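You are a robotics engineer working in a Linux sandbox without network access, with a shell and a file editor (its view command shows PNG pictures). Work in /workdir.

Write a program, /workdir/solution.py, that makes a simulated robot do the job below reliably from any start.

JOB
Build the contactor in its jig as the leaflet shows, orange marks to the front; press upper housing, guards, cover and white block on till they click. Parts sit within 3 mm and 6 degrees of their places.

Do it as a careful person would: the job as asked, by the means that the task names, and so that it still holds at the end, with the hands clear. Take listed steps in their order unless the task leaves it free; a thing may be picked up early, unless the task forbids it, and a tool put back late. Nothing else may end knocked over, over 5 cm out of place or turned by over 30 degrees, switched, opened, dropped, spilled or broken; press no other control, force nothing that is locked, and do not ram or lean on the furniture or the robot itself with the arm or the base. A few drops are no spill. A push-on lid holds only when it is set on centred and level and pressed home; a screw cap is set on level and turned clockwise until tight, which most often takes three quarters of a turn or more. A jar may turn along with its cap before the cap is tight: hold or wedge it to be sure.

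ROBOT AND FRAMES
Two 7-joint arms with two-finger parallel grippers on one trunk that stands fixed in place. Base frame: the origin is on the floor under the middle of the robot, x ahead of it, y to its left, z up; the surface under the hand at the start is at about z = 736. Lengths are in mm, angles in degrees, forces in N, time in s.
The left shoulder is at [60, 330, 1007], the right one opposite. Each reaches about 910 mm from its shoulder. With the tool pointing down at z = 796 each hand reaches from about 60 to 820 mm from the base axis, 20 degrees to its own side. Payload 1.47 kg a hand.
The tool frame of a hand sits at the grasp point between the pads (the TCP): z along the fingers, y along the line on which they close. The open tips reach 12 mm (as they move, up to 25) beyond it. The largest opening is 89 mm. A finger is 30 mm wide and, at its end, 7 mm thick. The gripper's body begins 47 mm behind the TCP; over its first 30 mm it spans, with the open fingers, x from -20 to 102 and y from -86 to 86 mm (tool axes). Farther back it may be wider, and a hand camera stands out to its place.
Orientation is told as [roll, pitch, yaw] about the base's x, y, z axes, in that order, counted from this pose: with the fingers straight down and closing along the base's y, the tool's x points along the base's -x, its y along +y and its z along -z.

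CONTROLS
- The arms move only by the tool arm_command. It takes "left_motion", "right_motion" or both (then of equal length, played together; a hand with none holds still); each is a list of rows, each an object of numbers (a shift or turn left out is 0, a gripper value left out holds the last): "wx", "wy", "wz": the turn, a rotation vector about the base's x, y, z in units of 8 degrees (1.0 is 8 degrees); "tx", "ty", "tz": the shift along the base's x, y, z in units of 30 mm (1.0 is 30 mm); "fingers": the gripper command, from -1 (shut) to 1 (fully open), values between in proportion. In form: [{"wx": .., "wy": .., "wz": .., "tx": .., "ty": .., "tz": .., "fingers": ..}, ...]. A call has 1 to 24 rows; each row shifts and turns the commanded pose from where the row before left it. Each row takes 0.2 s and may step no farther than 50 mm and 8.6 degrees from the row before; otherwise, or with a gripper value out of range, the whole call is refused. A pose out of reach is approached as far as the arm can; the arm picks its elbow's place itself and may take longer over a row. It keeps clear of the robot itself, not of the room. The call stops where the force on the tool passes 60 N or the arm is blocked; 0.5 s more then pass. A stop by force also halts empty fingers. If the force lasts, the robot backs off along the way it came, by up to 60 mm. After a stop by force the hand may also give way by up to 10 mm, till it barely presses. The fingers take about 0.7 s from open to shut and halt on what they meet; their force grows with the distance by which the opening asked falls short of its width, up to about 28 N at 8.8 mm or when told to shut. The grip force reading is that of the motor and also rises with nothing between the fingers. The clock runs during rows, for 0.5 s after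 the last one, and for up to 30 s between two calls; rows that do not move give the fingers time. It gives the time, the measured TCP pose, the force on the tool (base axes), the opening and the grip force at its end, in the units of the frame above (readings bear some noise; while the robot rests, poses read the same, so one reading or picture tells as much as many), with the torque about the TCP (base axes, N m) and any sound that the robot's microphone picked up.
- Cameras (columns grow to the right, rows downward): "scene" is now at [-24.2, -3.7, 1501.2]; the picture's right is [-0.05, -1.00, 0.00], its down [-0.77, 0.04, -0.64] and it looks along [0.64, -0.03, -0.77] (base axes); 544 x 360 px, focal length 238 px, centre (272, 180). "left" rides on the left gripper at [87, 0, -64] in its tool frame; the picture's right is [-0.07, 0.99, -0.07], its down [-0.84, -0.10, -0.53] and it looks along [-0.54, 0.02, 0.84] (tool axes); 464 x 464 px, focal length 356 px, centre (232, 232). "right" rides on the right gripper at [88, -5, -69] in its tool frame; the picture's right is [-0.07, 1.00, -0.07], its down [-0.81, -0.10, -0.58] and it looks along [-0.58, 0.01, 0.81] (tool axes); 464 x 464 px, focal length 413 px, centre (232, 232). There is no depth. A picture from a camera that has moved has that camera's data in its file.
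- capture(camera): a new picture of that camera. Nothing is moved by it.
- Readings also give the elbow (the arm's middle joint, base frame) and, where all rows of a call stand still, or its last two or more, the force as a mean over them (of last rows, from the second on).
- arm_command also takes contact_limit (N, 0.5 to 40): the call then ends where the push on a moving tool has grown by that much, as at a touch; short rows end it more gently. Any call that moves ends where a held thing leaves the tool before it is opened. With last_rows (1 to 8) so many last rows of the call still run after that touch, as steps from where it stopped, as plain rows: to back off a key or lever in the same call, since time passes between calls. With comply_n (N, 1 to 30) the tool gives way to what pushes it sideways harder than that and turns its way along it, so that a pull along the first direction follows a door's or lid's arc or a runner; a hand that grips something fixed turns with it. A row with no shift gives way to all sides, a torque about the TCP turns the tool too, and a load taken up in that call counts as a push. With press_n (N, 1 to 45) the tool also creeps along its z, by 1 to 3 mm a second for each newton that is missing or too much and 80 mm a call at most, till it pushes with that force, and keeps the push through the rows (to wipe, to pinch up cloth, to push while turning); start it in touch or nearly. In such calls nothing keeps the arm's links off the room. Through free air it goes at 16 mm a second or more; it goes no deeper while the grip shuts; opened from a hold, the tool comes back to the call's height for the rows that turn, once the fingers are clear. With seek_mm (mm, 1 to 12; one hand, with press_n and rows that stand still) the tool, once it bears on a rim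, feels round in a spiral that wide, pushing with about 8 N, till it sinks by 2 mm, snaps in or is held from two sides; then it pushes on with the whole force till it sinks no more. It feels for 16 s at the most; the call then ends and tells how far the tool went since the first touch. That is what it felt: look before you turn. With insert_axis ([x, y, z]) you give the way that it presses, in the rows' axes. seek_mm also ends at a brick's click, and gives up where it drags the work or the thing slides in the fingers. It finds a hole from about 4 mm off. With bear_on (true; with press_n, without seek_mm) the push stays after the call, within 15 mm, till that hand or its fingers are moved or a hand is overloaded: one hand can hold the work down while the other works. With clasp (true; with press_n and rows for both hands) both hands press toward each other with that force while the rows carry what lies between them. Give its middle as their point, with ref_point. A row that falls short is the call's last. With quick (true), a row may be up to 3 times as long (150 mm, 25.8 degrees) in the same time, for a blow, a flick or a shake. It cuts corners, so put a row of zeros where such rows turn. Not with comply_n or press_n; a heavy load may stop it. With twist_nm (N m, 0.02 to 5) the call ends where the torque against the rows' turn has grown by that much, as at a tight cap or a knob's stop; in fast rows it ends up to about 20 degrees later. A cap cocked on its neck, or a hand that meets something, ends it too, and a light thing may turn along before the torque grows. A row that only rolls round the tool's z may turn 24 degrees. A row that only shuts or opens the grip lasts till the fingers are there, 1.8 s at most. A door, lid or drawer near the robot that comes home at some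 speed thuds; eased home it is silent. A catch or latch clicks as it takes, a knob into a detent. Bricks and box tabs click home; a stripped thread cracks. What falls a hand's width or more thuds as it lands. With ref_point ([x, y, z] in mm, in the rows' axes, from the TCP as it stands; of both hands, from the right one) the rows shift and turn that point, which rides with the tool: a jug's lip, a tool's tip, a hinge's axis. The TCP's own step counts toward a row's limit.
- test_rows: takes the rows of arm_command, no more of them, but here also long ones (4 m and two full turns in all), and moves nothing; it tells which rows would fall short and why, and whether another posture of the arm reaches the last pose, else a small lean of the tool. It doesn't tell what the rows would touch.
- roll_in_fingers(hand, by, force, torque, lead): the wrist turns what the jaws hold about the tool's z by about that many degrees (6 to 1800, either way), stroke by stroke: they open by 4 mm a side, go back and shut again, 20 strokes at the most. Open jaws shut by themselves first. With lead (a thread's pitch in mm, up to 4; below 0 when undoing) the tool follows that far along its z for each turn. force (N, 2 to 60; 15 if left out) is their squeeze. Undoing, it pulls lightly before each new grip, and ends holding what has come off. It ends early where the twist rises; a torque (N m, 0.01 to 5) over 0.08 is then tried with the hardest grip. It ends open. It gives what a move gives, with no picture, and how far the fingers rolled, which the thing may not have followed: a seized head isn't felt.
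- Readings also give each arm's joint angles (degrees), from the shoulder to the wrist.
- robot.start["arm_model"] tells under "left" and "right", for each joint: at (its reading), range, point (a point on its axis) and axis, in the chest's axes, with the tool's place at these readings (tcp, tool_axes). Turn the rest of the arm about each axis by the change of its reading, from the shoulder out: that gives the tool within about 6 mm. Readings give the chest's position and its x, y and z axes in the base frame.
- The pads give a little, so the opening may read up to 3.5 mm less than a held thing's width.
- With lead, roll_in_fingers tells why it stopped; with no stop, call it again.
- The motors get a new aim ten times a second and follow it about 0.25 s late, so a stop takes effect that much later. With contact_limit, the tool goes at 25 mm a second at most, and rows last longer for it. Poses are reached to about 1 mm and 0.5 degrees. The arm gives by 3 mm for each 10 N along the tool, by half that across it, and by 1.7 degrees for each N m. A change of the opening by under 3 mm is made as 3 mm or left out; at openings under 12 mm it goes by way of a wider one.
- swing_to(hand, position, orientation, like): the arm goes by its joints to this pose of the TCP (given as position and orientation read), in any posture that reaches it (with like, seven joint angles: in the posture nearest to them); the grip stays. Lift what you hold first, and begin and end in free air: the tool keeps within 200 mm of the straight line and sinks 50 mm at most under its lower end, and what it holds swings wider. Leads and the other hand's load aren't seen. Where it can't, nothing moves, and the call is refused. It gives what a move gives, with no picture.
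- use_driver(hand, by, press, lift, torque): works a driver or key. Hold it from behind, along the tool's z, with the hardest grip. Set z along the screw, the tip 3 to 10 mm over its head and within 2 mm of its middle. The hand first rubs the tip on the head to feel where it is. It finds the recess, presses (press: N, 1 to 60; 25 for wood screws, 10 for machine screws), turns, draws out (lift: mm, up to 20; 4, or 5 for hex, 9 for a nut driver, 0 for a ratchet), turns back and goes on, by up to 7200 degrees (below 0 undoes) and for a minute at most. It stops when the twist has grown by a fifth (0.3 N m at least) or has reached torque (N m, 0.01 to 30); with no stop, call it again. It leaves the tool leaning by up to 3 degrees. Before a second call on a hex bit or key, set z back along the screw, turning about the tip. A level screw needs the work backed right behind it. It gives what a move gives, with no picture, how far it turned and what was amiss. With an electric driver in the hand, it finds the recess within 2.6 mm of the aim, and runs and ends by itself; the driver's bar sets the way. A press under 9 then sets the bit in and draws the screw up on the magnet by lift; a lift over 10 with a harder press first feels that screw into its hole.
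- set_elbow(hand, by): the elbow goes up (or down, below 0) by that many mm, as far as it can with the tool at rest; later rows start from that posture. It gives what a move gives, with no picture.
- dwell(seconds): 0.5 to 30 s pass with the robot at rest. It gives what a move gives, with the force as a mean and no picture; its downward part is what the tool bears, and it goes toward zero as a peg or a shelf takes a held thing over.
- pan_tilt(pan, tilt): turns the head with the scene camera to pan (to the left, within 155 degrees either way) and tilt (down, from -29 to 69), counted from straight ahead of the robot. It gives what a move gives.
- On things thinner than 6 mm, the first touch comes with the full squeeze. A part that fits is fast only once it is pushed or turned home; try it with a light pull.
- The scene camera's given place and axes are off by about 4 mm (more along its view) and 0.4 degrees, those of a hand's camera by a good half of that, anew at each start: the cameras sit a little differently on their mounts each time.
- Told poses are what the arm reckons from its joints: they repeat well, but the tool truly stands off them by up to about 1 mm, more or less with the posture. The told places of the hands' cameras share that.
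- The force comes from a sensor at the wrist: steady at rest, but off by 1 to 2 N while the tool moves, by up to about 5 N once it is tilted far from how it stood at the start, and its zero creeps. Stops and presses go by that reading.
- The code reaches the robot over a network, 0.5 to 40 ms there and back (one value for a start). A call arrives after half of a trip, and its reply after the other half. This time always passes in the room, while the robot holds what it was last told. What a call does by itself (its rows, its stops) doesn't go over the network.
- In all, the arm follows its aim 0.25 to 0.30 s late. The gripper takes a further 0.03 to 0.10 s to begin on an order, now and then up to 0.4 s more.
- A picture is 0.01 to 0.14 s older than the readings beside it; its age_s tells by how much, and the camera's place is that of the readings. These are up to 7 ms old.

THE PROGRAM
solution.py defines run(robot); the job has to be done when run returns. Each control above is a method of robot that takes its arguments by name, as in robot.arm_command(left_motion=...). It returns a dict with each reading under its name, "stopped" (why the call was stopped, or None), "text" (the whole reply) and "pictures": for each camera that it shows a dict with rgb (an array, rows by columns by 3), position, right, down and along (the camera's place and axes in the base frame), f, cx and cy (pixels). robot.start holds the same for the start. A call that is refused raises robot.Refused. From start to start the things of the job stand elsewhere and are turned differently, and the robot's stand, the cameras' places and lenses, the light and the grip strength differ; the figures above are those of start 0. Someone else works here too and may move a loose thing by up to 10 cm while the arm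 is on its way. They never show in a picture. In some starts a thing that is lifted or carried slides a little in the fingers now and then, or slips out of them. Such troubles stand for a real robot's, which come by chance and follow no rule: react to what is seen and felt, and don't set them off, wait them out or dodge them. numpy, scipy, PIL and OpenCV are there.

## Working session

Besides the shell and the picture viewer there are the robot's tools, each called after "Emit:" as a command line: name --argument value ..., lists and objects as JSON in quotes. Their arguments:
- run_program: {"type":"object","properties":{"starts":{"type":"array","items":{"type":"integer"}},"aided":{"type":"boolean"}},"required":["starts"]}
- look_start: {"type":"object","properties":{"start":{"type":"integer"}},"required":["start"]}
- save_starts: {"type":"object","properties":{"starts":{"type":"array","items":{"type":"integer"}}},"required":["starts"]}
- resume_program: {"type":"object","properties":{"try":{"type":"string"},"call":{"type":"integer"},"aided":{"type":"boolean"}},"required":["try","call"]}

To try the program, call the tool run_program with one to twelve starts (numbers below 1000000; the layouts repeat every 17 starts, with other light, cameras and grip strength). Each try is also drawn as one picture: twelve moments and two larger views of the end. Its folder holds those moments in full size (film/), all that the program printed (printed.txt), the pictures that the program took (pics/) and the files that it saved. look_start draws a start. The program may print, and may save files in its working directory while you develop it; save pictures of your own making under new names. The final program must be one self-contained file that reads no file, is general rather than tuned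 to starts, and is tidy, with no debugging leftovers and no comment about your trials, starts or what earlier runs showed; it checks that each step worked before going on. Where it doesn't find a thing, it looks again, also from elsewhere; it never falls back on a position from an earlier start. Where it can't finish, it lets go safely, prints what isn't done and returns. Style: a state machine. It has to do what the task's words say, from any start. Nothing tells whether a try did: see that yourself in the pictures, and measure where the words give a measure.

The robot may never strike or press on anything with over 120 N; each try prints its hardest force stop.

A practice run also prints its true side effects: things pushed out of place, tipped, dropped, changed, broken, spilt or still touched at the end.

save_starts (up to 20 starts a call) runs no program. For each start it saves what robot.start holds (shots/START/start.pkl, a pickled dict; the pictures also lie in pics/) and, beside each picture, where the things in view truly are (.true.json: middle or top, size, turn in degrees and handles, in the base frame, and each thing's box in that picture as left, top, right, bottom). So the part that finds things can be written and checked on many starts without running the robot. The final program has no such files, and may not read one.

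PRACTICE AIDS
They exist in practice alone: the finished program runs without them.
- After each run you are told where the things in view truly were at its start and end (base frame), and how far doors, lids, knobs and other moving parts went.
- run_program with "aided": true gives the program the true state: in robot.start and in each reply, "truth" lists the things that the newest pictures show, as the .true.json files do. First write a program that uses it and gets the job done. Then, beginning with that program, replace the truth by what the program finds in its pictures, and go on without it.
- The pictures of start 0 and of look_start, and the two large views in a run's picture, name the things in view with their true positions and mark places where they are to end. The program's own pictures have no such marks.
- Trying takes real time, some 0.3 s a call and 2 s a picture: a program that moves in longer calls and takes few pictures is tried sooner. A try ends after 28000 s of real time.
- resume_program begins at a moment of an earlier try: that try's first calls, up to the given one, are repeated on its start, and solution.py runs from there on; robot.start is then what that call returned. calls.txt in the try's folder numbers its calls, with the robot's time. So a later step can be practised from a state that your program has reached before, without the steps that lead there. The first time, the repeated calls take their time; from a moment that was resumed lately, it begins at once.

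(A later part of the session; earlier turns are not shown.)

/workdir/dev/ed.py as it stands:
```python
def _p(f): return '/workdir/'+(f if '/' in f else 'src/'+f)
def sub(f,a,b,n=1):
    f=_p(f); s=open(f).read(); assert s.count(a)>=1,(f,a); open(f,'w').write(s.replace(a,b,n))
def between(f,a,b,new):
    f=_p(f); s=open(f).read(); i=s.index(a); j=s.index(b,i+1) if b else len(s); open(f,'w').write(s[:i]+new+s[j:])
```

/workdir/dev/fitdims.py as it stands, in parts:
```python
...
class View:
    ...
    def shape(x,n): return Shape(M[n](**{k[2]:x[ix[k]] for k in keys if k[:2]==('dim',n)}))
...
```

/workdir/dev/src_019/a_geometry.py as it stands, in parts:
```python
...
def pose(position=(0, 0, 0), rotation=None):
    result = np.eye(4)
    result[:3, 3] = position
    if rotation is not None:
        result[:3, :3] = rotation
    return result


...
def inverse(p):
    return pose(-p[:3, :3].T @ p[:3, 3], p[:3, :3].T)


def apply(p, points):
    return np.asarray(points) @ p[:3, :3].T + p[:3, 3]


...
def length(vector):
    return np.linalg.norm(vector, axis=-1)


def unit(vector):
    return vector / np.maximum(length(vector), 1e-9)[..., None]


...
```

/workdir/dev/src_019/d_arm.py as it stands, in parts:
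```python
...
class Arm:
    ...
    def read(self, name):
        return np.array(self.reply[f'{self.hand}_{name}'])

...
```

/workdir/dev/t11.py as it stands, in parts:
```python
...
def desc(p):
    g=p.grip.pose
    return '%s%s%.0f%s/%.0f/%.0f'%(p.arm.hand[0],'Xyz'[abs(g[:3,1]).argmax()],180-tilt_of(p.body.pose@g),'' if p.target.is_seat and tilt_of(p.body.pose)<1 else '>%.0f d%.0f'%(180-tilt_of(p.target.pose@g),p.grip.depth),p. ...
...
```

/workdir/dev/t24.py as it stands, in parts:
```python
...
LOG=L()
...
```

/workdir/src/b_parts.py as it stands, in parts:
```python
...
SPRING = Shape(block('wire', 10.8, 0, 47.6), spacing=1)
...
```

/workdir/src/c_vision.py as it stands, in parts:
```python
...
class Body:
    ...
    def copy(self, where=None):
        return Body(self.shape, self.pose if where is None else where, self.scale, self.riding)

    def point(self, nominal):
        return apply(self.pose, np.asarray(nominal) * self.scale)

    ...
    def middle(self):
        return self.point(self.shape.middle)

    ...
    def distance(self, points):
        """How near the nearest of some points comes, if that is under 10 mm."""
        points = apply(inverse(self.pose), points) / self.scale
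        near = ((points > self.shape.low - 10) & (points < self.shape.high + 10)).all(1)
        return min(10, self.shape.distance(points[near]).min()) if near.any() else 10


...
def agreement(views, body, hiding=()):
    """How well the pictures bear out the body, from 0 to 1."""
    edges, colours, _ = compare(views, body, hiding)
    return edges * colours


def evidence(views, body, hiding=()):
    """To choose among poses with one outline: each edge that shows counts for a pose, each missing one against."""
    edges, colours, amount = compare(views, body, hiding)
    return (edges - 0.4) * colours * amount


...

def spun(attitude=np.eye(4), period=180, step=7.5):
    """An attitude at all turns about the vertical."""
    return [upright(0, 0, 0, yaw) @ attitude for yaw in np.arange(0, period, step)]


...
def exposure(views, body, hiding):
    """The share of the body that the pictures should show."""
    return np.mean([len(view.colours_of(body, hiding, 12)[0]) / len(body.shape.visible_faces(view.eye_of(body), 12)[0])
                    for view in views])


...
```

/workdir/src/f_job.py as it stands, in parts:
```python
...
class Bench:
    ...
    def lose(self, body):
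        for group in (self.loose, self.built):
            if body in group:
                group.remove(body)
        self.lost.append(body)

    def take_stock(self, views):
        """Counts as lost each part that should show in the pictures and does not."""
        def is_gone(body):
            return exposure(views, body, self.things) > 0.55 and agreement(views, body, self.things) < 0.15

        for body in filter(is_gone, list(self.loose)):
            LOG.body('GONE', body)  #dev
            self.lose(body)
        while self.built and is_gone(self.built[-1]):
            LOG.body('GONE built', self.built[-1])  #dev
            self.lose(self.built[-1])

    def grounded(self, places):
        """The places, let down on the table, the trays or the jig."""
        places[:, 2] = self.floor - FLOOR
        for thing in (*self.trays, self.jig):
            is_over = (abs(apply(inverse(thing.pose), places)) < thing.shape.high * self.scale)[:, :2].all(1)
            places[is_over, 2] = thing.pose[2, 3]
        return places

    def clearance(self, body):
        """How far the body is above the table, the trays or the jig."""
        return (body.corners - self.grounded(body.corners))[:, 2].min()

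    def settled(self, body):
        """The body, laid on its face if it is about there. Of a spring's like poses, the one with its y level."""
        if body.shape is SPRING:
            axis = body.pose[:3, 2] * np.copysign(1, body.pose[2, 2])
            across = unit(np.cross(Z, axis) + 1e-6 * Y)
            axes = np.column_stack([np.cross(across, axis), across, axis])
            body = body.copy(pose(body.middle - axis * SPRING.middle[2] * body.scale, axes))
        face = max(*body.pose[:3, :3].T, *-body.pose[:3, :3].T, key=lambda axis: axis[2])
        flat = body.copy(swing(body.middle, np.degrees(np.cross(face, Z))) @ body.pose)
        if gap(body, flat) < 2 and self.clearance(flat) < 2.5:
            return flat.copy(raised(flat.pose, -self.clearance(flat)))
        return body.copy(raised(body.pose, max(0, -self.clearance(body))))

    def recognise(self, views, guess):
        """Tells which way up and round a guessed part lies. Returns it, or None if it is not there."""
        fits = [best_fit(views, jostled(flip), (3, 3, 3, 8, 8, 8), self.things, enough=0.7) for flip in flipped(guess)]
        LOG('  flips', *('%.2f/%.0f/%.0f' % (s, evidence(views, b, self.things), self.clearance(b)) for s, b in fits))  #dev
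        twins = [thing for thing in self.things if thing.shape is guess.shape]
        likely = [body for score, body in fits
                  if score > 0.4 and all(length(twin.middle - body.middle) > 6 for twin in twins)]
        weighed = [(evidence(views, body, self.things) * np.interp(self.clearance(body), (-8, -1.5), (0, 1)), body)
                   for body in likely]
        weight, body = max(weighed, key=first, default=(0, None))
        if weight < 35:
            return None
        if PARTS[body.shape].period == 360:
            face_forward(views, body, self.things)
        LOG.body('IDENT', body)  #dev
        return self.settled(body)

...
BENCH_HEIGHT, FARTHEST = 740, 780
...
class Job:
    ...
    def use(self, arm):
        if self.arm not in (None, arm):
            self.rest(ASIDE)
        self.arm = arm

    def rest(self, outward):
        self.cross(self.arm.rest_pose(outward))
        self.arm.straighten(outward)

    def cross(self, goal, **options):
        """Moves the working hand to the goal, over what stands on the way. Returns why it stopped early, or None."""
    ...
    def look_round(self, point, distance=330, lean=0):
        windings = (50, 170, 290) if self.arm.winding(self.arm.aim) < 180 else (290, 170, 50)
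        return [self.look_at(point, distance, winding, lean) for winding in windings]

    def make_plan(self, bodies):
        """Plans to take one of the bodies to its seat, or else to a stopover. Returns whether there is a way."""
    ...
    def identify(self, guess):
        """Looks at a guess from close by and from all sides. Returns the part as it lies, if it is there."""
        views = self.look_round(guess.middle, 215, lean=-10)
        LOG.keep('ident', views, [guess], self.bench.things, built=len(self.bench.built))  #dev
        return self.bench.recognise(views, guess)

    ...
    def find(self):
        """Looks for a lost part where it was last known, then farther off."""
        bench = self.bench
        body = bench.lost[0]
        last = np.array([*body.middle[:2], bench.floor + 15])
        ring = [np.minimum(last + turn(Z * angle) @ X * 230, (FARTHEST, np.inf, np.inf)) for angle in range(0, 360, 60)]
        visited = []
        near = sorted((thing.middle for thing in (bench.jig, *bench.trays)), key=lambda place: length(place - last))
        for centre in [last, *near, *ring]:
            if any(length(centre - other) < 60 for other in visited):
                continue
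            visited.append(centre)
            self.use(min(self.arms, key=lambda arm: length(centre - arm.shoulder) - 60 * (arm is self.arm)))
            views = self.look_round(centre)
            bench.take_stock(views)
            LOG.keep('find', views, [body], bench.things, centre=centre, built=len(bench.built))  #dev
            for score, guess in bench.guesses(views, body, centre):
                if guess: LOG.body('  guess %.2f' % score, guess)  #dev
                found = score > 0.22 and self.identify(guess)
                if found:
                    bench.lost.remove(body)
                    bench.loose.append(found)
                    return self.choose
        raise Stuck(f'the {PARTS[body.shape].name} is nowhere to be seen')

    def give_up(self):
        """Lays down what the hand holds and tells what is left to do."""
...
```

View /workdir/view/a.png

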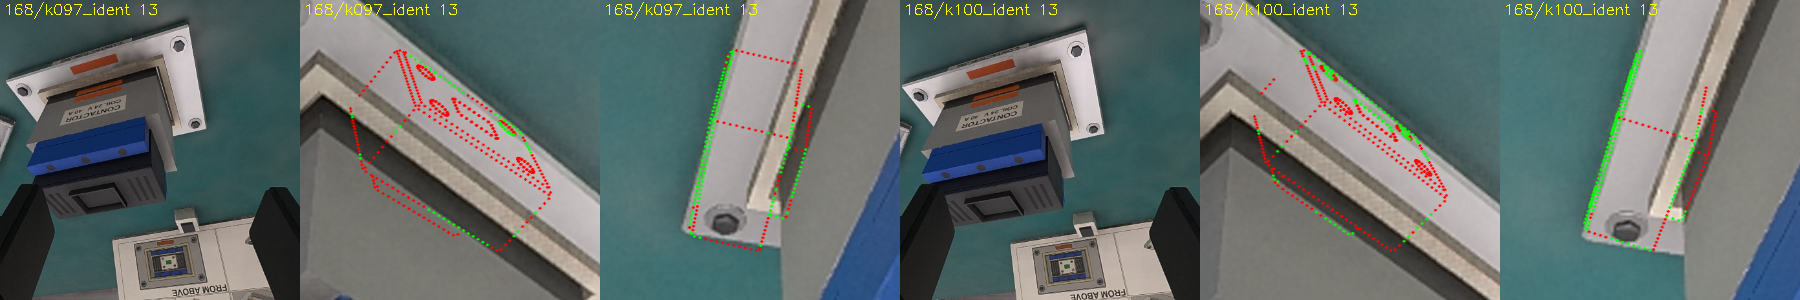

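```bash
cd /workdir && cat > /tmp/e.py <<'EOF'
exec(open('/workdir/dev/ed.py').read())
between('f_job.py','    def take_stock(self, views):','    def grounded','''    def is_gone(self, views, body):
        """Whether a part should show in the pictures and does not."""
        return exposure(views, body, self.things) > 0.55 and agreement(views, body, self.things) < 0.15

    def check_loose(self, views):
        for body in list(self.loose):
            if self.is_gone(views, body):
                LOG.body('GONE', body)  #dev
                self.lose(body)

    def check_built(self, views):
        while self.built and self.is_gone(views, self.built[-1]):
            LOG.body('GONE built', self.built[-1])  #dev
            self.lose(self.built[-1])

    def has_room(self, body):
        """Whether the body can be where it is without being another part, or inside of something."""
        points = body.point(body.shape.points)
        depths = [thing.shape.distance(apply(inverse(thing.pose), points) / thing.scale) for thing in self.things]
        twins = [thing for thing in self.things if thing.shape is body.shape]
        return (np.min(depths, 0) < -0.5).mean() < 0.2 and all(length(twin.middle - body.middle) > 6 for twin in twins)

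''')
between('f_job.py',"        twins = [thing for thing in self.things if thing.shape is guess.shape]","        weight, body = max(weighed",'''        weighed = [(evidence(views, body, self.things) * np.interp(self.clearance(body), (-8, -1.5), (0, 1)), body)
                   for score, body in fits if score > 0.4 and self.has_room(self.settled(body))]
''')
sub('f_job.py','''            self.use(min(self.arms, key=lambda arm: length(centre - arm.shoulder) - 60 * (arm is self.arm)))
            views = self.look_round(centre)
            bench.take_stock(views)
''','''            self.use_nearest(centre)
            views = self.look_round(centre)
            visits.append((centre, views))
            bench.check_loose(views)
''')
sub('f_job.py',"            visited.append(centre)\n","")
sub('f_job.py',"        visited = []\n","        visits = []\n")
sub('f_job.py',"for other in visited):","for other, _ in visits):")
sub('f_job.py','''                found = score > 0.22 and self.identify(guess)
''','''                found = score > 0.22 and guess.middle[0] < FARTHEST + 90 and self.identify(guess)
''')
sub('f_job.py','''                    bench.loose.append(found)
                    return self.choose
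''','''                    bench.loose.append(found)
                    for _, earlier in visits:
                        bench.check_built(earlier)
                    return self.choose
''')
sub('f_job.py','''    def rest(self, outward):''','''    def use_nearest(self, point):
        self.use(min(self.arms, key=lambda arm: length(point - arm.shoulder) - 60 * (arm is self.arm)))

    def rest(self, outward):''')
sub('f_job.py','''        views = self.look_round(guess.middle, 215, lean=-10)
''','''        self.use_nearest(guess.middle)
        views = self.look_round(guess.middle, 215, lean=-10)
''')
EOF
python /tmp/e.py; grep -n take_stock src/*.py dev/*.py; sed -n '/    def find/,/def give_up/p' src/f_job.py; python dev/t24.py '020_start171' plan | head -4;  python dev/t24.py '020_start167'
```

```text
    def find(self):
        """Looks for a lost part where it was last known, then farther off."""
        bench = self.bench
        body = bench.lost[0]
        last = np.array([*body.middle[:2], bench.floor + 15])
        ring = [np.minimum(last + turn(Z * angle) @ X * 230, (FARTHEST, np.inf, np.inf)) for angle in range(0, 360, 60)]
        visits = []
        near = sorted((thing.middle for thing in (bench.jig, *bench.trays)), key=lambda place: length(place - last))
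        for centre in [last, *near, *ring]:
            if any(length(centre - other) < 60 for other, _ in visits):
                continue
            self.use_nearest(centre)
            views = self.look_round(centre)
            visits.append((centre, views))
            bench.check_loose(views)
            LOG.keep('find', views, [body], bench.things, centre=centre, built=len(bench.built))  #dev
            for score, guess in bench.guesses(views, body, centre):
                if guess: LOG.body('  guess %.2f' % score, guess)  #dev
                found = score > 0.22 and guess.middle[0] < FARTHEST + 90 and self.identify(guess)
                if found:
                    bench.lost.remove(body)
                    bench.loose.append(found)
                    for _, earlier in visits:
                        bench.check_built(earlier)
                    return self.choose
        raise Stuck(f'the {PARTS[body.shape].name} is nowhere to be seen')

    def give_up(self):
167/k008 lower  0.48/138/-11 0.47/128/-11 0.59/114/-14 0.56/96/-16 NONE [ -3.6  -0.1 -11.3] yaw -4 tilt 11/0 9s
167/k009 lower  0.76/547/6 0.79/566/6 0.71/197/-1 0.72/212/-1 [-0.1 -0.6 -0.1] yaw -0 tilt 1/0 2s
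167/k017 core 0.69/272/5 0.41/27/3 [-0.1 -0.9  1.3] yaw 0 tilt 0/0 3s
167/k030 spring 0.47/40/-4 0.47/40/-4 NONE [-0.   0.7 -0.9] yaw -1 tilt 90/90 2s
167/k031 spring 0.45/52/-10 0.45/52/-10 NONE [-0.8  0.4 -3.6] yaw 3 tilt 111/90 2s
167/k032 spring 0.26/36/18 0.25/34/18 NONE [-21.5 -80.1  13.7] yaw 2 tilt 142/0 2s
167/k034 spring 0.65/143/-3 0.64/142/-3 [ 1.7 -0.2  0.1] yaw -1 tilt 90/90 2s
167/k042 spring 0.72/175/-4 0.72/138/-0 [ 0.3 -0.9  1.4] yaw -0 tilt 90/90 1s
167/k059 contac 0.43/41/53 0.11/-8/55 NONE [105.1 153.5  61.2] yaw 39 tilt 48/0 2smultiprocessing.pool.RemoteTraceback: 
"""
Traceback (most recent call last):
  File "/workdir/dev/t24.py", line 21, in one
    try: k.make_plan([r]); s+=' '+desc(k.plan)
                                       ^^^^^^
AttributeError: 'Job' object has no attribute 'plan'
"""

The above exception was the direct cause of the following exception:

Traceback (most recent call last):
  File "/workdir/dev/t24.py", line 26, in <module>
    print(*Pool(2).map(one,sorted(glob.glob('runs/'+sys.argv[1]+'/k*ident.pkl'))),sep='\n')
           ~~~~~~~~~~~^^^^^^^^^^^^^^^^^^^^^^^^^^^^^^^^^^^^^^^^^^^^^^^^^^^^^^^^^^^
AttributeError: 'Job' object has no attribute 'plan'
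```

```bash
cd /workdir && cat > /tmp/e.py <<'EOF'
exec(open('/workdir/dev/ed.py').read())
between('f_job.py','    def clearance(self, body):','        face = max(','''    def clearance(self, body):
        """How far the body is above the table, the trays or the jig."""
        corners = unrolled(body).corners
        return (corners - self.grounded(corners.copy()))[:, 2].min()

    def settled(self, body):
        """The body, laid on its face if it is about there."""
        body = unrolled(body)
''')
sub('c_vision.py','def spun(','''def unrolled(body):
    """Of a spring's like poses, the one with its y level and its z not downward. Other bodies stay as they are."""
    if body.shape is not SPRING:
        return body
    axis = body.pose[:3, 2] * np.copysign(1, body.pose[2, 2])
    across = unit(np.cross(Z, axis) + 1e-6 * Y)
    axes = np.column_stack([np.cross(across, axis), across, axis])
    return body.copy(pose(body.middle - axis * SPRING.middle[2] * body.scale, axes))


def spun(''')
sub('dev/t24.py',"try: k.make_plan([r]); s+=' '+desc(k.plan)","try: s+=' '+(desc(k.plan) if k.make_plan([r]) else 'NOPLAN')")
EOF
python /tmp/e.py; python dev/t24.py '020_start171' plan | head -6;  python dev/t24.py '020_start167' | grep spring
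```

```text
171/k020 spring 0.79/228/-1 0.78/225/-1 [-0.   1.4  1.5] yaw 0 tilt 90/90 ly60>30 d13/3/5 1s
171/k036 upper  0.13/-150/-29 0.11/-126/-27 0.10/-218/-25 0.11/-220/-25 0.15/-71/-29 0.14/-159/-25 0.14/-123/-26 0.14/-107/-27 NONE [ 10.8   3.9 -31.9] yaw -165 tilt 89/40 20s
171/k037 upper  0.50/238/7 0.48/219/8 0.27/-7/-1 0.33/52/-1 0.66/583/7 0.72/683/7 0.35/68/1 0.31/46/1 [-0.4 -0.2  0.9] yaw -0 tilt 39/40 ly16>25 d22/0/3 20s
171/k039 armatu 0.74/74/38 0.32/14/33 [-0.5 -0.3  2. ] yaw -0 tilt 1/0 NOPLAN 109s
171/k041 spring 0.04/-53/-3 0.04/-53/-3 NONE [ 49.  -31.3  -3.6] yaw -15 tilt 0/180 2s
171/k042 spring 0.09/-22/-4 0.10/-25/-7 NONE [ 38.9 -35.5  -7.6] yaw -13 tilt 35/180 2s
167/k030 spring 0.47/40/-4 0.47/40/-4 NONE [-0.   0.7 -0.9] yaw -1 tilt 90/90 2s
167/k031 spring 0.45/52/-10 0.45/52/-10 NONE [-0.8  0.4 -3.6] yaw 3 tilt 111/90 2s
167/k032 spring 0.26/36/18 0.25/34/18 NONE [-21.5 -80.1  13.7] yaw 2 tilt 142/0 2s
167/k034 spring 0.65/143/-3 0.64/142/-3 [ 1.7 -0.2  0.1] yaw -1 tilt 90/90 2s
167/k042 spring 0.72/175/-4 0.72/138/-0 [ 0.3 -0.9  1.4] yaw -0 tilt 90/90 1s
```

```bash
cd /workdir && cat build.sh && ./build.sh final && awk 'length>120' solution.py | wc -l; grep -c 'LOG' solution.py; python - <<'EOF'
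import ast,re,collections
s=open('/workdir/solution.py').read(); t=ast.parse(s)
names=[n.name for n in ast.walk(t) if isinstance(n,(ast.FunctionDef,ast.ClassDef))]+[n.id for n in ast.walk(t) if isinstance(n,ast.Name) and isinstance(n.ctx,ast.Store)]
print([n for n in set(names) if len(re.findall(r'\b'+n+r'\b',s))<2])
EOF
python -c "import solution"
```

```text
#!/bin/bash
cd /workdir
if [ "$1" = final ]; then cat src/[a-z]_*.py | grep -v '#dev$' > solution.py; else cat src/[a-z]_*.py dev/log.py "$@" > solution.py; fi
python -m py_compile solution.py && wc -l solution.py; rm -rf __pycache__
1804 solution.py
0
0
[]
```

Emit:
run_program --starts '[1000,1001,1002,1003,1004,1005,1006,1007,1008,1009,1010,1011]'

```text
start 1000: the program ran to its end; ended at 729 s after 387 calls; force stops 0; side effects: none; picture: runs/021_start1000/film.png
truly, at the start (base frame, mm): lower housing middle [639.0, 360.0, 748.0], turned -101.0 degrees; laminated core middle [509.0, 353.0, 751.0], turned -147.0 degrees; contactor coil middle [554.0, 316.0, 750.0], turned 158.0 degrees; return spring middle [539.0, 281.0, 759.0], turned 34.0 degrees; return spring middle [551.0, 204.0, 759.0], turned -126.0 degrees; armature middle [662.0, 236.0, 755.0], turned 3.0 degrees; contact bridge middle [529.0, -157.0, 743.0], turned -53.0 degrees; contact bridge middle [538.0, -192.0, 743.0], turned 21.0 degrees; contact bridge middle [535.0, -233.0, 743.0], turned 80.0 degrees; upper housing middle [660.0, -219.0, 763.0], turned 74.0 degrees; terminal guard middle [505.0, -320.0, 748.0], turned -115.0 degrees; terminal guard middle [556.0, -318.0, 748.0], turned 101.0 degrees; arc cover middle [613.0, -327.0, 755.0], turned -116.0 degrees; auxiliary block middle [583.0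, -197.0, 748.0], turned -39.0 degrees; magnet parts tray middle [595.0, 305.0, 740.0], turned -76.0 degrees; top parts tray middle [572.0, -267.0, 738.0], turned -110.0 degrees
truly, at the end (base frame, mm): lower housing middle [632.0, 1.0, 754.0], turned -86.0 degrees; laminated core middle [633.0, 1.0, 760.0], turned -86.0 degrees; contactor coil middle [633.0, 1.0, 769.0], turned -86.0 degrees; return spring middle [630.0, 36.0, 769.0], turned 130.0 degrees; return spring middle [635.0, -34.0, 769.0], turned -90.0 degrees; armature middle [633.0, 1.0, 797.0], turned 94.0 degrees; contact bridge middle [633.0, 1.0, 812.0], turned 95.0 degrees; contact bridge middle [635.0, -22.0, 812.0], turned 94.0 degrees; contact bridge middle [631.0, 24.0, 812.0], turned -86.0 degrees; upper housing middle [632.0, 1.0, 784.0], turned -86.0 degrees; terminal guard middle [609.0, -1.0, 815.0], turned -86.0 degrees; arc cover middle [632.0, 1.0, 822.0], turned 94.0 degrees; auxiliary block middle [632.0, 1.0, 848.0], turned 95.0 degrees

start 1001: the program ran to its end; ended at 850 s after 463 calls; force stops 0; side effects: none; picture: runs/021_start1001/film.png
truly, at the start (base frame, mm): lower housing middle [579.0, -292.0, 763.0], turned 131.0 degrees; laminated core middle [487.0, -310.0, 765.0], turned 53.0 degrees; contactor coil middle [522.0, -357.0, 764.0], turned -86.0 degrees; return spring middle [541.0, -427.0, 774.0], turned -157.0 degrees; return spring middle [570.0, -445.0, 774.0], turned 102.0 degrees; armature middle [644.0, -375.0, 769.0], turned -151.0 degrees; contact bridge middle [652.0, 296.0, 757.0], turned -38.0 degrees; contact bridge middle [613.0, 273.0, 757.0], turned -175.0 degrees; contact bridge middle [579.0, 261.0,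 757.0], turned -124.0 degrees; upper housing middle [678.0, 166.0, 777.0], turned -156.0 degrees; terminal guard middle [526.0, 214.0, 762.0], turned 165.0 degrees; terminal guard middle [531.0, 154.0, 762.0], turned 31.0 degrees; arc cover middle [570.0, 116.0, 769.0], turned 41.0 degrees; auxiliary block middle [629.0, 210.0, 762.0], turned 12.0 degrees; magnet parts tray middle [564.0, -358.0, 755.0], turned -61.0 degrees; top parts tray middle [600.0, 183.0, 752.0], turned -150.0 degrees
truly, at the end (base frame, mm): lower housing middle [621.0, -102.0, 769.0], turned -100.0 degrees; upper housing middle [621.0, -102.0, 799.0], turned -100.0 degrees; terminal guard middle [644.0, -106.0, 830.0], turned 80.0 degrees; terminal guard middle [598.0, -98.0, 830.0], turned 80.0 degrees; arc cover middle [621.0, -102.0, 837.0], turned 80.0 degrees; auxiliary block middle [621.0, -102.0, 863.0], turned -100.0 degrees; magnet parts tray middle [564.0, -358.0, 755.0], turned -61.0 degrees

start 1002: the program ran to its end; ended at 754 s after 403 calls; force stops 0; side effects: none; picture: runs/021_start1002/film.png
truly, at the start (base frame, mm): lower housing middle [562.0, -234.0, 759.0], turned 105.0 degrees; laminated core middle [487.0, -162.0, 761.0], turned 146.0 degrees; contactor coil middle [454.0, -254.0, 760.0], turned 105.0 degrees; return spring middle [417.0, -267.0, 770.0], turned -58.0 degrees; return spring middle [419.0, -350.0, 770.0], turned -157.0 degrees; armature middle [524.0, -340.0, 765.0], turned -58.0 degrees; contact bridge middle [543.0, 418.0, 753.0], turned 162.0 degrees; contact bridge middle [531.0, 369.0, 753.0], turned -58.0 degrees; contact bridge middle [501.0, 338.0, 753.0], turned -126.0 degrees; upper housing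 middle [652.0, 326.0, 773.0], turned 48.0 degrees; terminal guard middle [462.0, 271.0, 758.0], turned -120.0 degrees; terminal guard middle [533.0, 269.0, 758.0], turned 77.0 degrees; arc cover middle [589.0, 222.0, 765.0], turned -90.0 degrees; auxiliary block middle [575.0, 351.0, 758.0], turned -168.0 degrees; magnet parts tray middle [506.0, -265.0, 750.0], turned -106.0 degrees; top parts tray middle [579.0, 298.0, 747.0], turned -118.0 degrees
truly, at the end (base frame, mm): lower housing middle [550.0, -24.0, 765.0], turned -93.0 degrees; upper housing middle [550.0, -24.0, 796.0], turned -93.0 degrees; terminal guard middle [574.0, -25.0, 829.0], turned -93.0 degrees; terminal guard middle [526.0, -23.0, 829.0], turned 87.0 degrees; arc cover middle [550.0, -24.0, 836.0], turned 87.0 degrees; auxiliary block middle [550.0, -24.0, 863.0], turned -93.0 degrees; top parts tray middle [579.0, 298.0, 747.0], turned -118.0 degrees

start 1003: the program ran to its end; ended at 724 s after 403 calls; force stops 0; side effects: none; picture: runs/021_start1003/film.png
truly, at the start (base frame, mm): lower housing middle [660.0, 318.0, 752.0], turned 77.0 degrees; laminated core middle [559.0, 378.0, 754.0], turned 132.0 degrees; contactor coil middle [574.0, 312.0, 753.0], turned -26.0 degrees; return spring middle [531.0, 275.0, 763.0], turned -123.0 degrees; return spring middle [545.0, 233.0, 763.0], turned -85.0 degrees; armature middle [675.0, 203.0, 758.0], turned -68.0 degrees; contact bridge middle [523.0, -205.0, 746.0], turned 86.0 degrees; contact bridge middle [541.0, -247.0, 746.0], turned 39.0 degrees; contact bridge middle [559.0, -300.0, 746.0], turned -117.0 degrees; upper housing middle [667.0, -189.0, 766.0], turned 109.0 degrees; terminal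 guard middle [604.0, -370.0, 750.0], turned 153.0 degrees; terminal guard middle [644.0, -321.0, 750.0], turned -2.0 degrees; arc cover middle [700.0, -285.0, 758.0], turned 161.0 degrees; auxiliary block middle [572.0, -223.0, 751.0], turned 123.0 degrees; magnet parts tray middle [615.0, 286.0, 743.0], turned -101.0 degrees; top parts tray middle [631.0, -259.0, 740.0], turned -63.0 degrees
truly, at the end (base frame, mm): lower housing middle [637.0, 13.0, 757.0], turned -81.0 degrees; laminated core middle [637.0, 13.0, 764.0], turned 99.0 degrees; contactor coil middle [638.0, 13.0, 772.0], turned -81.0 degrees; return spring middle [632.0, 49.0, 772.0], turned -88.0 degrees; return spring middle [644.0, -23.0, 772.0], turned -42.0 degrees; armature middle [637.0, 13.0, 801.0], turned -81.0 degrees; contact bridge middle [641.0, -10.0, 816.0], turned -81.0 degrees; upper housing middle [637.0, 13.0, 788.0], turned -81.0 degrees; terminal guard middle [614.0, 9.0, 820.0], turned -81.0 degrees; arc cover middle [637.0, 13.0, 827.0], turned 99.0 degrees; auxiliary block middle [637.0, 13.0, 854.0], turned -80.0 degrees

start 1004: the program ran to its end; ended at 988 s after 513 calls; force stops 0; side effects: none; picture: runs/021_start1004/film.png
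truly, at the start (base frame, mm): lower housing middle [635.0, 379.0, 752.0], turned 96.0 degrees; laminated core middle [523.0, 442.0, 755.0], turned 0.0 degrees; contactor coil middle [534.0, 383.0, 754.0], turned 175.0 degrees; return spring middle [502.0, 318.0, 764.0], turned -106.0 degrees; return spring middle [518.0, 262.0, 764.0], turned 46.0 degrees; armature middle [630.0, 296.0, 759.0], turned 21.0 degrees; contact bridge middle [526.0, -61.0, 746.0], turned 156.0 degrees; contact bridge middle [555.0, -81.0, 746.0], turned -60.0 degrees; contact bridge middle [555.0, -122.0, 746.0], turned 23.0 degrees; upper housing middle [686.0, -38.0, 767.0], turned 111.0 degrees; terminal guard middle [607.0, -214.0, 751.0], turned 53.0 degrees; terminal guard middle [655.0, -183.0, 751.0], turned -112.0 degrees; arc cover middle [715.0, -155.0, 759.0], turned 101.0 degrees; auxiliary block middle [604.0, -99.0, 752.0], turned -25.0 degrees; top parts tray middle [639.0, -124.0, 741.0], turned -72.0 degrees; magnet parts tray middle [579.0, 350.0, 744.0], turned -97.0 degrees
truly, at the end (base frame, mm): lower housing middle [624.0, 113.0, 758.0], turned -85.0 degrees; upper housing middle [624.0, 113.0, 790.0], turned -85.0 degrees; terminal guard middle [648.0, 115.0, 822.0], turned 95.0 degrees; terminal guard middle [600.0, 111.0, 822.0], turned -85.0 degrees; arc cover middle [624.0, 113.0, 830.0], turned 95.0 degrees; auxiliary block middle [624.0, 113.0, 857.0], turned -85.0 degrees; magnet parts tray middle [579.0, 350.0, 744.0], turned -97.0 degrees

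start 1005: the program ran to its end; ended at 1171 s after 570 calls; force stops 0; side effects: none; picture: runs/021_start1005/film.png
truly, at the start (base frame, mm): lower housing middle [653.0, -327.0, 756.0], turned -95.0 degrees; laminated core middle [504.0, -342.0, 759.0], turned 62.0 degrees; contactor coil middle [540.0, -365.0, 758.0], turned 164.0 degrees; return spring middle [524.0, -462.0, 767.0], turned -36.0 degrees; return spring middle [561.0, -466.0, 767.0], turned -83.0 degrees; armature middle [674.0, -441.0, 763.0], turned 99.0 degrees; contact bridge middle [506.0, 203.0, 751.0], turned -57.0 degrees; contact bridge middle [496.0, 148.0, 751.0], turned -96.0 degrees; contact bridge middle [496.0, 111.0, 751.0], turned 86.0 degrees; upper housing middle [636.0, 148.0, 770.0], turned 109.0 degrees; terminal guard middle [516.0, 12.0, 755.0], turned 31.0 degrees; terminal guard middle [572.0, 39.0, 755.0], turned 89.0 degrees; arc cover middle [639.0, 17.0, 763.0], turned -90.0 degrees; auxiliary block middle [567.0, 128.0, 756.0], turned -163.0 degrees; magnet parts tray middle [592.0, -396.0, 748.0], turned -85.0 degrees; top parts tray middle [583.0, 95.0, 745.0], turned -90.0 degrees
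truly, at the end (base frame, mm): lower housing middle [621.0, -161.0, 762.0], turned -94.0 degrees; upper housing middle [621.0, -161.0, 793.0], turned -94.0 degrees; terminal guard middle [645.0, -163.0, 824.0], turned -94.0 degrees; terminal guard middle [598.0, -159.0, 824.0], turned 86.0 degrees; arc cover middle [621.0, -161.0, 832.0], turned 86.0 degrees; auxiliary block middle [621.0, -161.0, 858.0], turned 86.0 degrees; magnet parts tray middle [591.0, -401.0, 748.0], turned -85.0 degrees

start 1006: the program ran to its end; ended at 714 s after 390 calls; force stops 0; side effects: none; picture: runs/021_start1006/film.png
truly, at the start (base frame, mm): lower housing middle [599.0, -321.0, 757.0], turned -65.0 degrees; laminated core middle [698.0, -345.0, 759.0], turned 168.0 degrees; contactor coil middle [695.0, -270.0, 758.0], turned -19.0 degrees; return spring middle [715.0, -238.0, 768.0], turned 93.0 degrees; return spring middle [716.0, -171.0, 768.0], turned -143.0 degrees; armature middle [571.0, -227.0, 764.0], turned -159.0 degrees; contact bridge middle [750.0, 129.0, 752.0], turned 55.0 degrees; upper housing middle [629.0, 128.0, 771.0], turned -79.0 degrees; terminal guard middle [682.0, 308.0, 756.0], turned 56.0 degrees; terminal guard middle [641.0, 260.0, 756.0], turned -66.0 degrees; arc cover middle [575.0, 234.0, 763.0], turned -57.0 degrees; auxiliary block middle [693.0, 152.0, 757.0], turned -108.0 degrees; magnet parts tray middle [650.0, -274.0, 749.0], turned 96.0 degrees
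truly, at the end (base frame, mm): lower housing middle [639.0, -37.0, 763.0], turned -98.0 degrees; upper housing middle [639.0, -37.0, 794.0], turned -98.0 degrees; terminal guard middle [662.0, -41.0, 825.0], turned 82.0 degrees; terminal guard middle [616.0, -34.0, 825.0], turned -98.0 degrees; arc cover middle [639.0, -37.0, 832.0], turned -98.0 degrees; auxiliary block middle [639.0, -37.0, 859.0], turned 82.0 degrees

start 1007: the program ran to its end; ended at 822 s after 446 calls; force stops 0; side effects: none; picture: runs/021_start1007/film.png
truly, at the start (base frame, mm): lower housing middle [663.0, 313.0, 750.0], turned -100.0 degrees; laminated core middle [553.0, 334.0, 753.0], turned 115.0 degrees; contactor coil middle [576.0, 252.0, 752.0], turned 56.0 degrees; return spring middle [576.0, 205.0, 762.0], turned -69.0 degrees; return spring middle [586.0, 181.0, 762.0], turned 159.0 degrees; armature middle [698.0, 192.0, 757.0], turned -88.0 degrees; contact bridge middle [548.0, -139.0, 745.0], turned 175.0 degrees; contact bridge middle [548.0, -200.0, 745.0], turned 135.0 degrees; contact bridge middle [584.0, -251.0, 745.0], turned 77.0 degrees; upper housing middle [681.0, -143.0, 765.0], turned 111.0 degrees; terminal guard middle [619.0, -316.0, 749.0], turned -10.0 degrees; terminal guard middle [638.0, -289.0, 749.0], turned -10.0 degrees; arc cover middle [732.0, -258.0, 757.0], turned -48.0 degrees; auxiliary block middle [614.0, -155.0, 750.0], turned -79.0 degrees; top parts tray middle [646.0, -224.0, 739.0], turned -71.0 degrees; magnet parts tray middle [630.0, 261.0, 742.0], turned -85.0 degrees
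truly, at the end (base frame, mm): lower housing middle [643.0, 12.0, 756.0], turned -81.0 degrees; laminated core middle [643.0, 12.0, 763.0], turned 99.0 degrees; contactor coil middle [643.0, 12.0, 772.0], turned 99.0 degrees; return spring middle [649.0, -24.0, 772.0], turned -25.0 degrees; return spring middle [637.0, 48.0, 772.0], turned -36.0 degrees; armature middle [643.0, 12.0, 800.0], turned -81.0 degrees; contact bridge middle [647.0, -11.0, 816.0], turned -81.0 degrees; contact bridge middle [644.0, 12.0, 816.0], turned 99.0 degrees; upper housing middle [643.0, 12.0, 787.0], turned -81.0 degrees; terminal guard middle [620.0, 8.0, 819.0], turned 99.0 degrees; arc cover middle [643.0, 12.0, 827.0], turned 99.0 degrees; auxiliary block middle [643.0, 12.0, 853.0], turned 99.0 degrees

start 1008: the program ran to its end; ended at 745 s after 413 calls; force stops 0; side effects: none; picture: runs/021_start1008/film.png
truly, at the start (base frame, mm): lower housing middle [540.0, -313.0, 759.0], turned 95.0 degrees; laminated core middle [632.0, -367.0, 761.0], turned 101.0 degrees; contactor coil middle [616.0, -290.0, 760.0], turned -151.0 degrees; armature middle [540.0, -212.0, 765.0], turned 143.0 degrees; contact bridge middle [538.0, 356.0, 754.0], turned -94.0 degrees; contact bridge middle [560.0, 303.0, 754.0], turned 49.0 degrees; contact bridge middle [552.0, 256.0, 754.0], turned 133.0 degrees; upper housing middle [689.0, 278.0, 773.0], turned 80.0 degrees; terminal guard middle [530.0, 185.0, 758.0], turned -44.0 degrees; terminal guard middle [599.0, 181.0, 758.0], turned 107.0 degrees; arc cover middle [671.0, 168.0, 765.0], turned 160.0 degrees; auxiliary block middle [619.0, 318.0, 759.0], turned 54.0 degrees; top parts tray middle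 [612.0, 256.0, 748.0], turned -100.0 degrees
truly, at the end (base frame, mm): lower housing middle [624.0, -45.0, 764.0], turned -95.0 degrees; upper housing middle [624.0, -45.0, 794.0], turned -96.0 degrees; terminal guard middle [646.0, -47.0, 824.0], turned 84.0 degrees; terminal guard middle [601.0, -43.0, 824.0], turned 84.0 degrees; arc cover middle [624.0, -45.0, 831.0], turned 85.0 degrees; auxiliary block middle [624.0, -45.0, 857.0], turned -95.0 degrees

start 1009: the program ran to its end; ended at 690 s after 377 calls; force stops 0; side effects: none; picture: runs/021_start1009/film.png
truly, at the start (base frame, mm): lower housing middle [401.0, -280.0, 763.0], turned 70.0 degrees; laminated core middle [520.0, -345.0, 765.0], turned -90.0 degrees; contactor coil middle [529.0, -281.0, 764.0], turned 102.0 degrees; return spring middle [562.0, -248.0, 774.0], turned -51.0 degrees; return spring middle [565.0, -217.0, 774.0], turned 74.0 degrees; armature middle [471.0, -171.0, 770.0], turned 19.0 degrees; contact bridge middle [566.0, 96.0, 757.0], turned 140.0 degrees; contact bridge middle [597.0, 115.0, 757.0], turned -150.0 degrees; contact bridge middle [587.0, 182.0, 757.0], turned -138.0 degrees; upper housing middle [483.0, 194.0, 777.0], turned -123.0 degrees; terminal guard middle [641.0, 243.0, 762.0], turned 18.0 degrees; terminal guard middle [606.0, 256.0, 762.0], turned 24.0 degrees; arc cover middle [520.0, 295.0, 769.0], turned -127.0 degrees; auxiliary block middle [554.0, 148.0, 762.0], turned 83.0 degrees; magnet parts tray middle [495.0, -259.0, 754.0], turned 55.0 degrees; top parts tray middle [552.0, 204.0, 752.0], turned 63.0 degrees
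truly, at the end (base frame, mm): lower housing middle [585.0, -44.0, 769.0], turned -97.0 degrees; upper housing middle [585.0, -44.0, 800.0], turned -97.0 degrees; terminal guard middle [609.0, -47.0, 832.0], turned -97.0 degrees; terminal guard middle [561.0, -41.0, 832.0], turned -97.0 degrees; arc cover middle [585.0, -44.0, 840.0], turned 83.0 degrees; auxiliary block middle [585.0, -44.0, 866.0], turned -97.0 degrees

start 1010: the program ran to its end; ended at 672 s after 372 calls; force stops 0; side effects: none; picture: runs/021_start1010/film.png
truly, at the start (base frame, mm): lower housing middle [728.0, -138.0, 756.0], turned 110.0 degrees; laminated core middle [619.0, -193.0, 758.0], turned 159.0 degrees; contactor coil middle [666.0, -224.0, 757.0], turned -36.0 degrees; return spring middle [691.0, -254.0, 767.0], turned -3.0 degrees; return spring middle [700.0, -281.0, 767.0], turned -105.0 degrees; armature middle [769.0, -228.0, 762.0], turned 136.0 degrees; contact bridge middle [444.0, 298.0, 751.0], turned 68.0 degrees; contact bridge middle [474.0, 231.0, 751.0], turned 17.0 degrees; contact bridge middle [498.0, 190.0, 751.0], turned -35.0 degrees; upper housing middle [587.0, 299.0, 770.0], turned -69.0 degrees; terminal guard middle [537.0, 156.0, 755.0], turned 92.0 degrees; terminal guard middle [564.0, 162.0, 755.0], turned -90.0 degrees; arc cover middle [652.0, 187.0, 762.0], turned -13.0 degrees; auxiliary block middle [521.0, 272.0, 756.0], turned 131.0 degrees; magnet parts tray middle [708.0, -212.0, 748.0], turned -58.0 degrees; top parts tray middle [562.0, 235.0, 745.0], turned -64.0 degrees
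truly, at the end (base frame, mm): lower housing middle [682.0, 46.0, 762.0], turned -76.0 degrees; upper housing middle [682.0, 46.0, 792.0], turned -76.0 degrees; terminal guard middle [660.0, 40.0, 823.0], turned 104.0 degrees; terminal guard middle [705.0, 52.0, 823.0], turned -76.0 degrees; arc cover middle [682.0, 46.0, 830.0], turned -76.0 degrees; auxiliary block middle [682.0, 46.0, 856.0], turned 104.0 degrees

start 1011: the program ran to its end; ended at 684 s after 370 calls; force stops 0; side effects: none; picture: runs/021_start1011/film.png
truly, at the start (base frame, mm): lower housing middle [496.0, -374.0, 755.0], turned -82.0 degrees; laminated core middle [604.0, -347.0, 757.0], turned 41.0 degrees; contactor coil middle [575.0, -307.0, 756.0], turned -10.0 degrees; return spring middle [557.0, -262.0, 766.0], turned -63.0 degrees; return spring middle [546.0, -206.0, 766.0], turned 27.0 degrees; armature middle [458.0, -295.0, 761.0], turned -147.0 degrees; contact bridge middle [631.0, 83.0, 750.0], turned -43.0 degrees; contact bridge middle [648.0, 127.0, 750.0], turned -4.0 degrees; contact bridge middle [652.0, 206.0, 750.0], turned -86.0 degrees; upper housing middle [497.0, 170.0, 769.0], turned -107.0 degrees; terminal guard middle [652.0, 245.0, 754.0], turned -176.0 degrees; terminal guard middle [584.0, 268.0, 754.0], turned -155.0 degrees; arc cover middle [503.0, 283.0, 762.0], turned -124.0 degrees; auxiliary block middle [558.0, 155.0, 755.0], turned -1.0 degrees; magnet parts tray middle [528.0, -321.0, 747.0], turned 107.0 degrees; top parts tray middle [571.0, 205.0, 744.0], turned 80.0 degrees
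truly, at the end (base frame, mm): lower housing middle [615.0, -63.0, 761.0], turned -97.0 degrees; upper housing middle [615.0, -63.0, 791.0], turned -97.0 degrees; terminal guard middle [638.0, -66.0, 822.0], turned 82.0 degrees; terminal guard middle [592.0, -60.0, 822.0], turned 83.0 degrees; arc cover middle [615.0, -63.0, 830.0], turned 83.0 degrees; auxiliary block middle [615.0, -63.0, 856.0], turned 83.0 degrees; magnet parts tray middle [528.0, -321.0, 747.0], turned 107.0 degrees
```

```bash
cd /workdir && cp solution.py dev/final_021.py; sed -n '200,203p' runs/021_start1000/calls.txt | cut -c1-250; ls runs/021_start1000/film runs/021_start1000/pics | tail -n 5; ls runs/021_start1000/film; for d in runs/021_*; do echo $d $(grep -oE 'snap|thud|pop|crack|left the tool|out of reach' $d/calls.txt | sort | uniq -c); cat $d/printed.txt; done
```

```text
200 393.1 s capture
201 396.2 s arm_command
202 396.2 s capture
203 404.8 s arm_command
420_right.png
429_right.json
429_right.png
431_right.json
431_right.png
00_0s.png
01_19s.png
02_45s.png
03_90s.png
04_130s.png
05_168s.png
06_217s.png
07_272s.png
08_341s.png
09_475s.png
10_591s.png
11_729s.png
runs/021_start1000
runs/021_start1001
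runs/021_start1002
runs/021_start1003
runs/021_start1004
runs/021_start1005
runs/021_start1006
runs/021_start1007
runs/021_start1008
runs/021_start1009
runs/021_start1010
runs/021_start1011
```

View /workdir/runs/021_start1005/film.png

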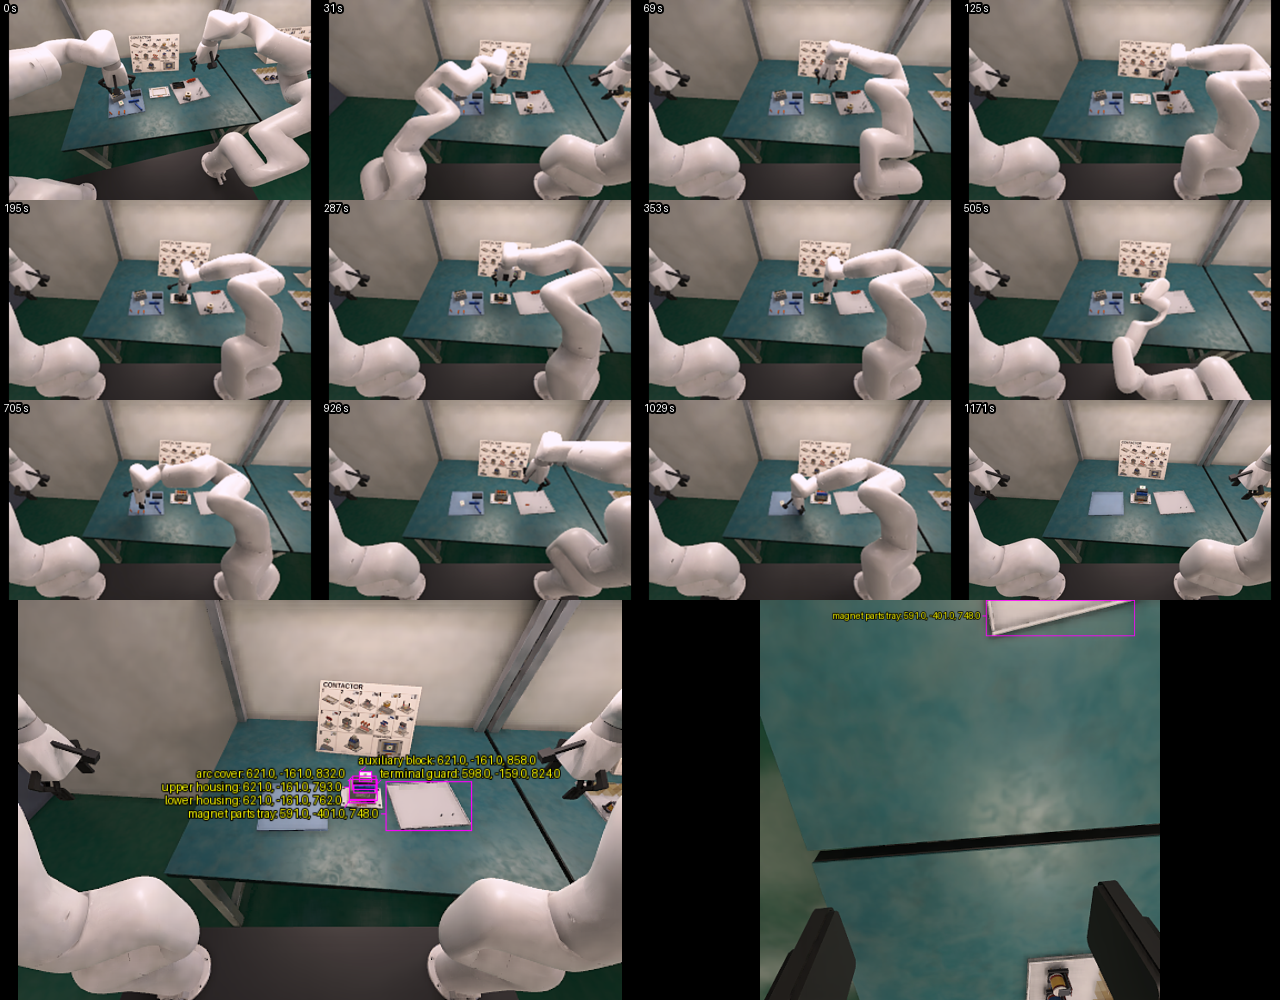

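```bash
cd /workdir && ./build.sh
```

```text
1902 solution.py
```

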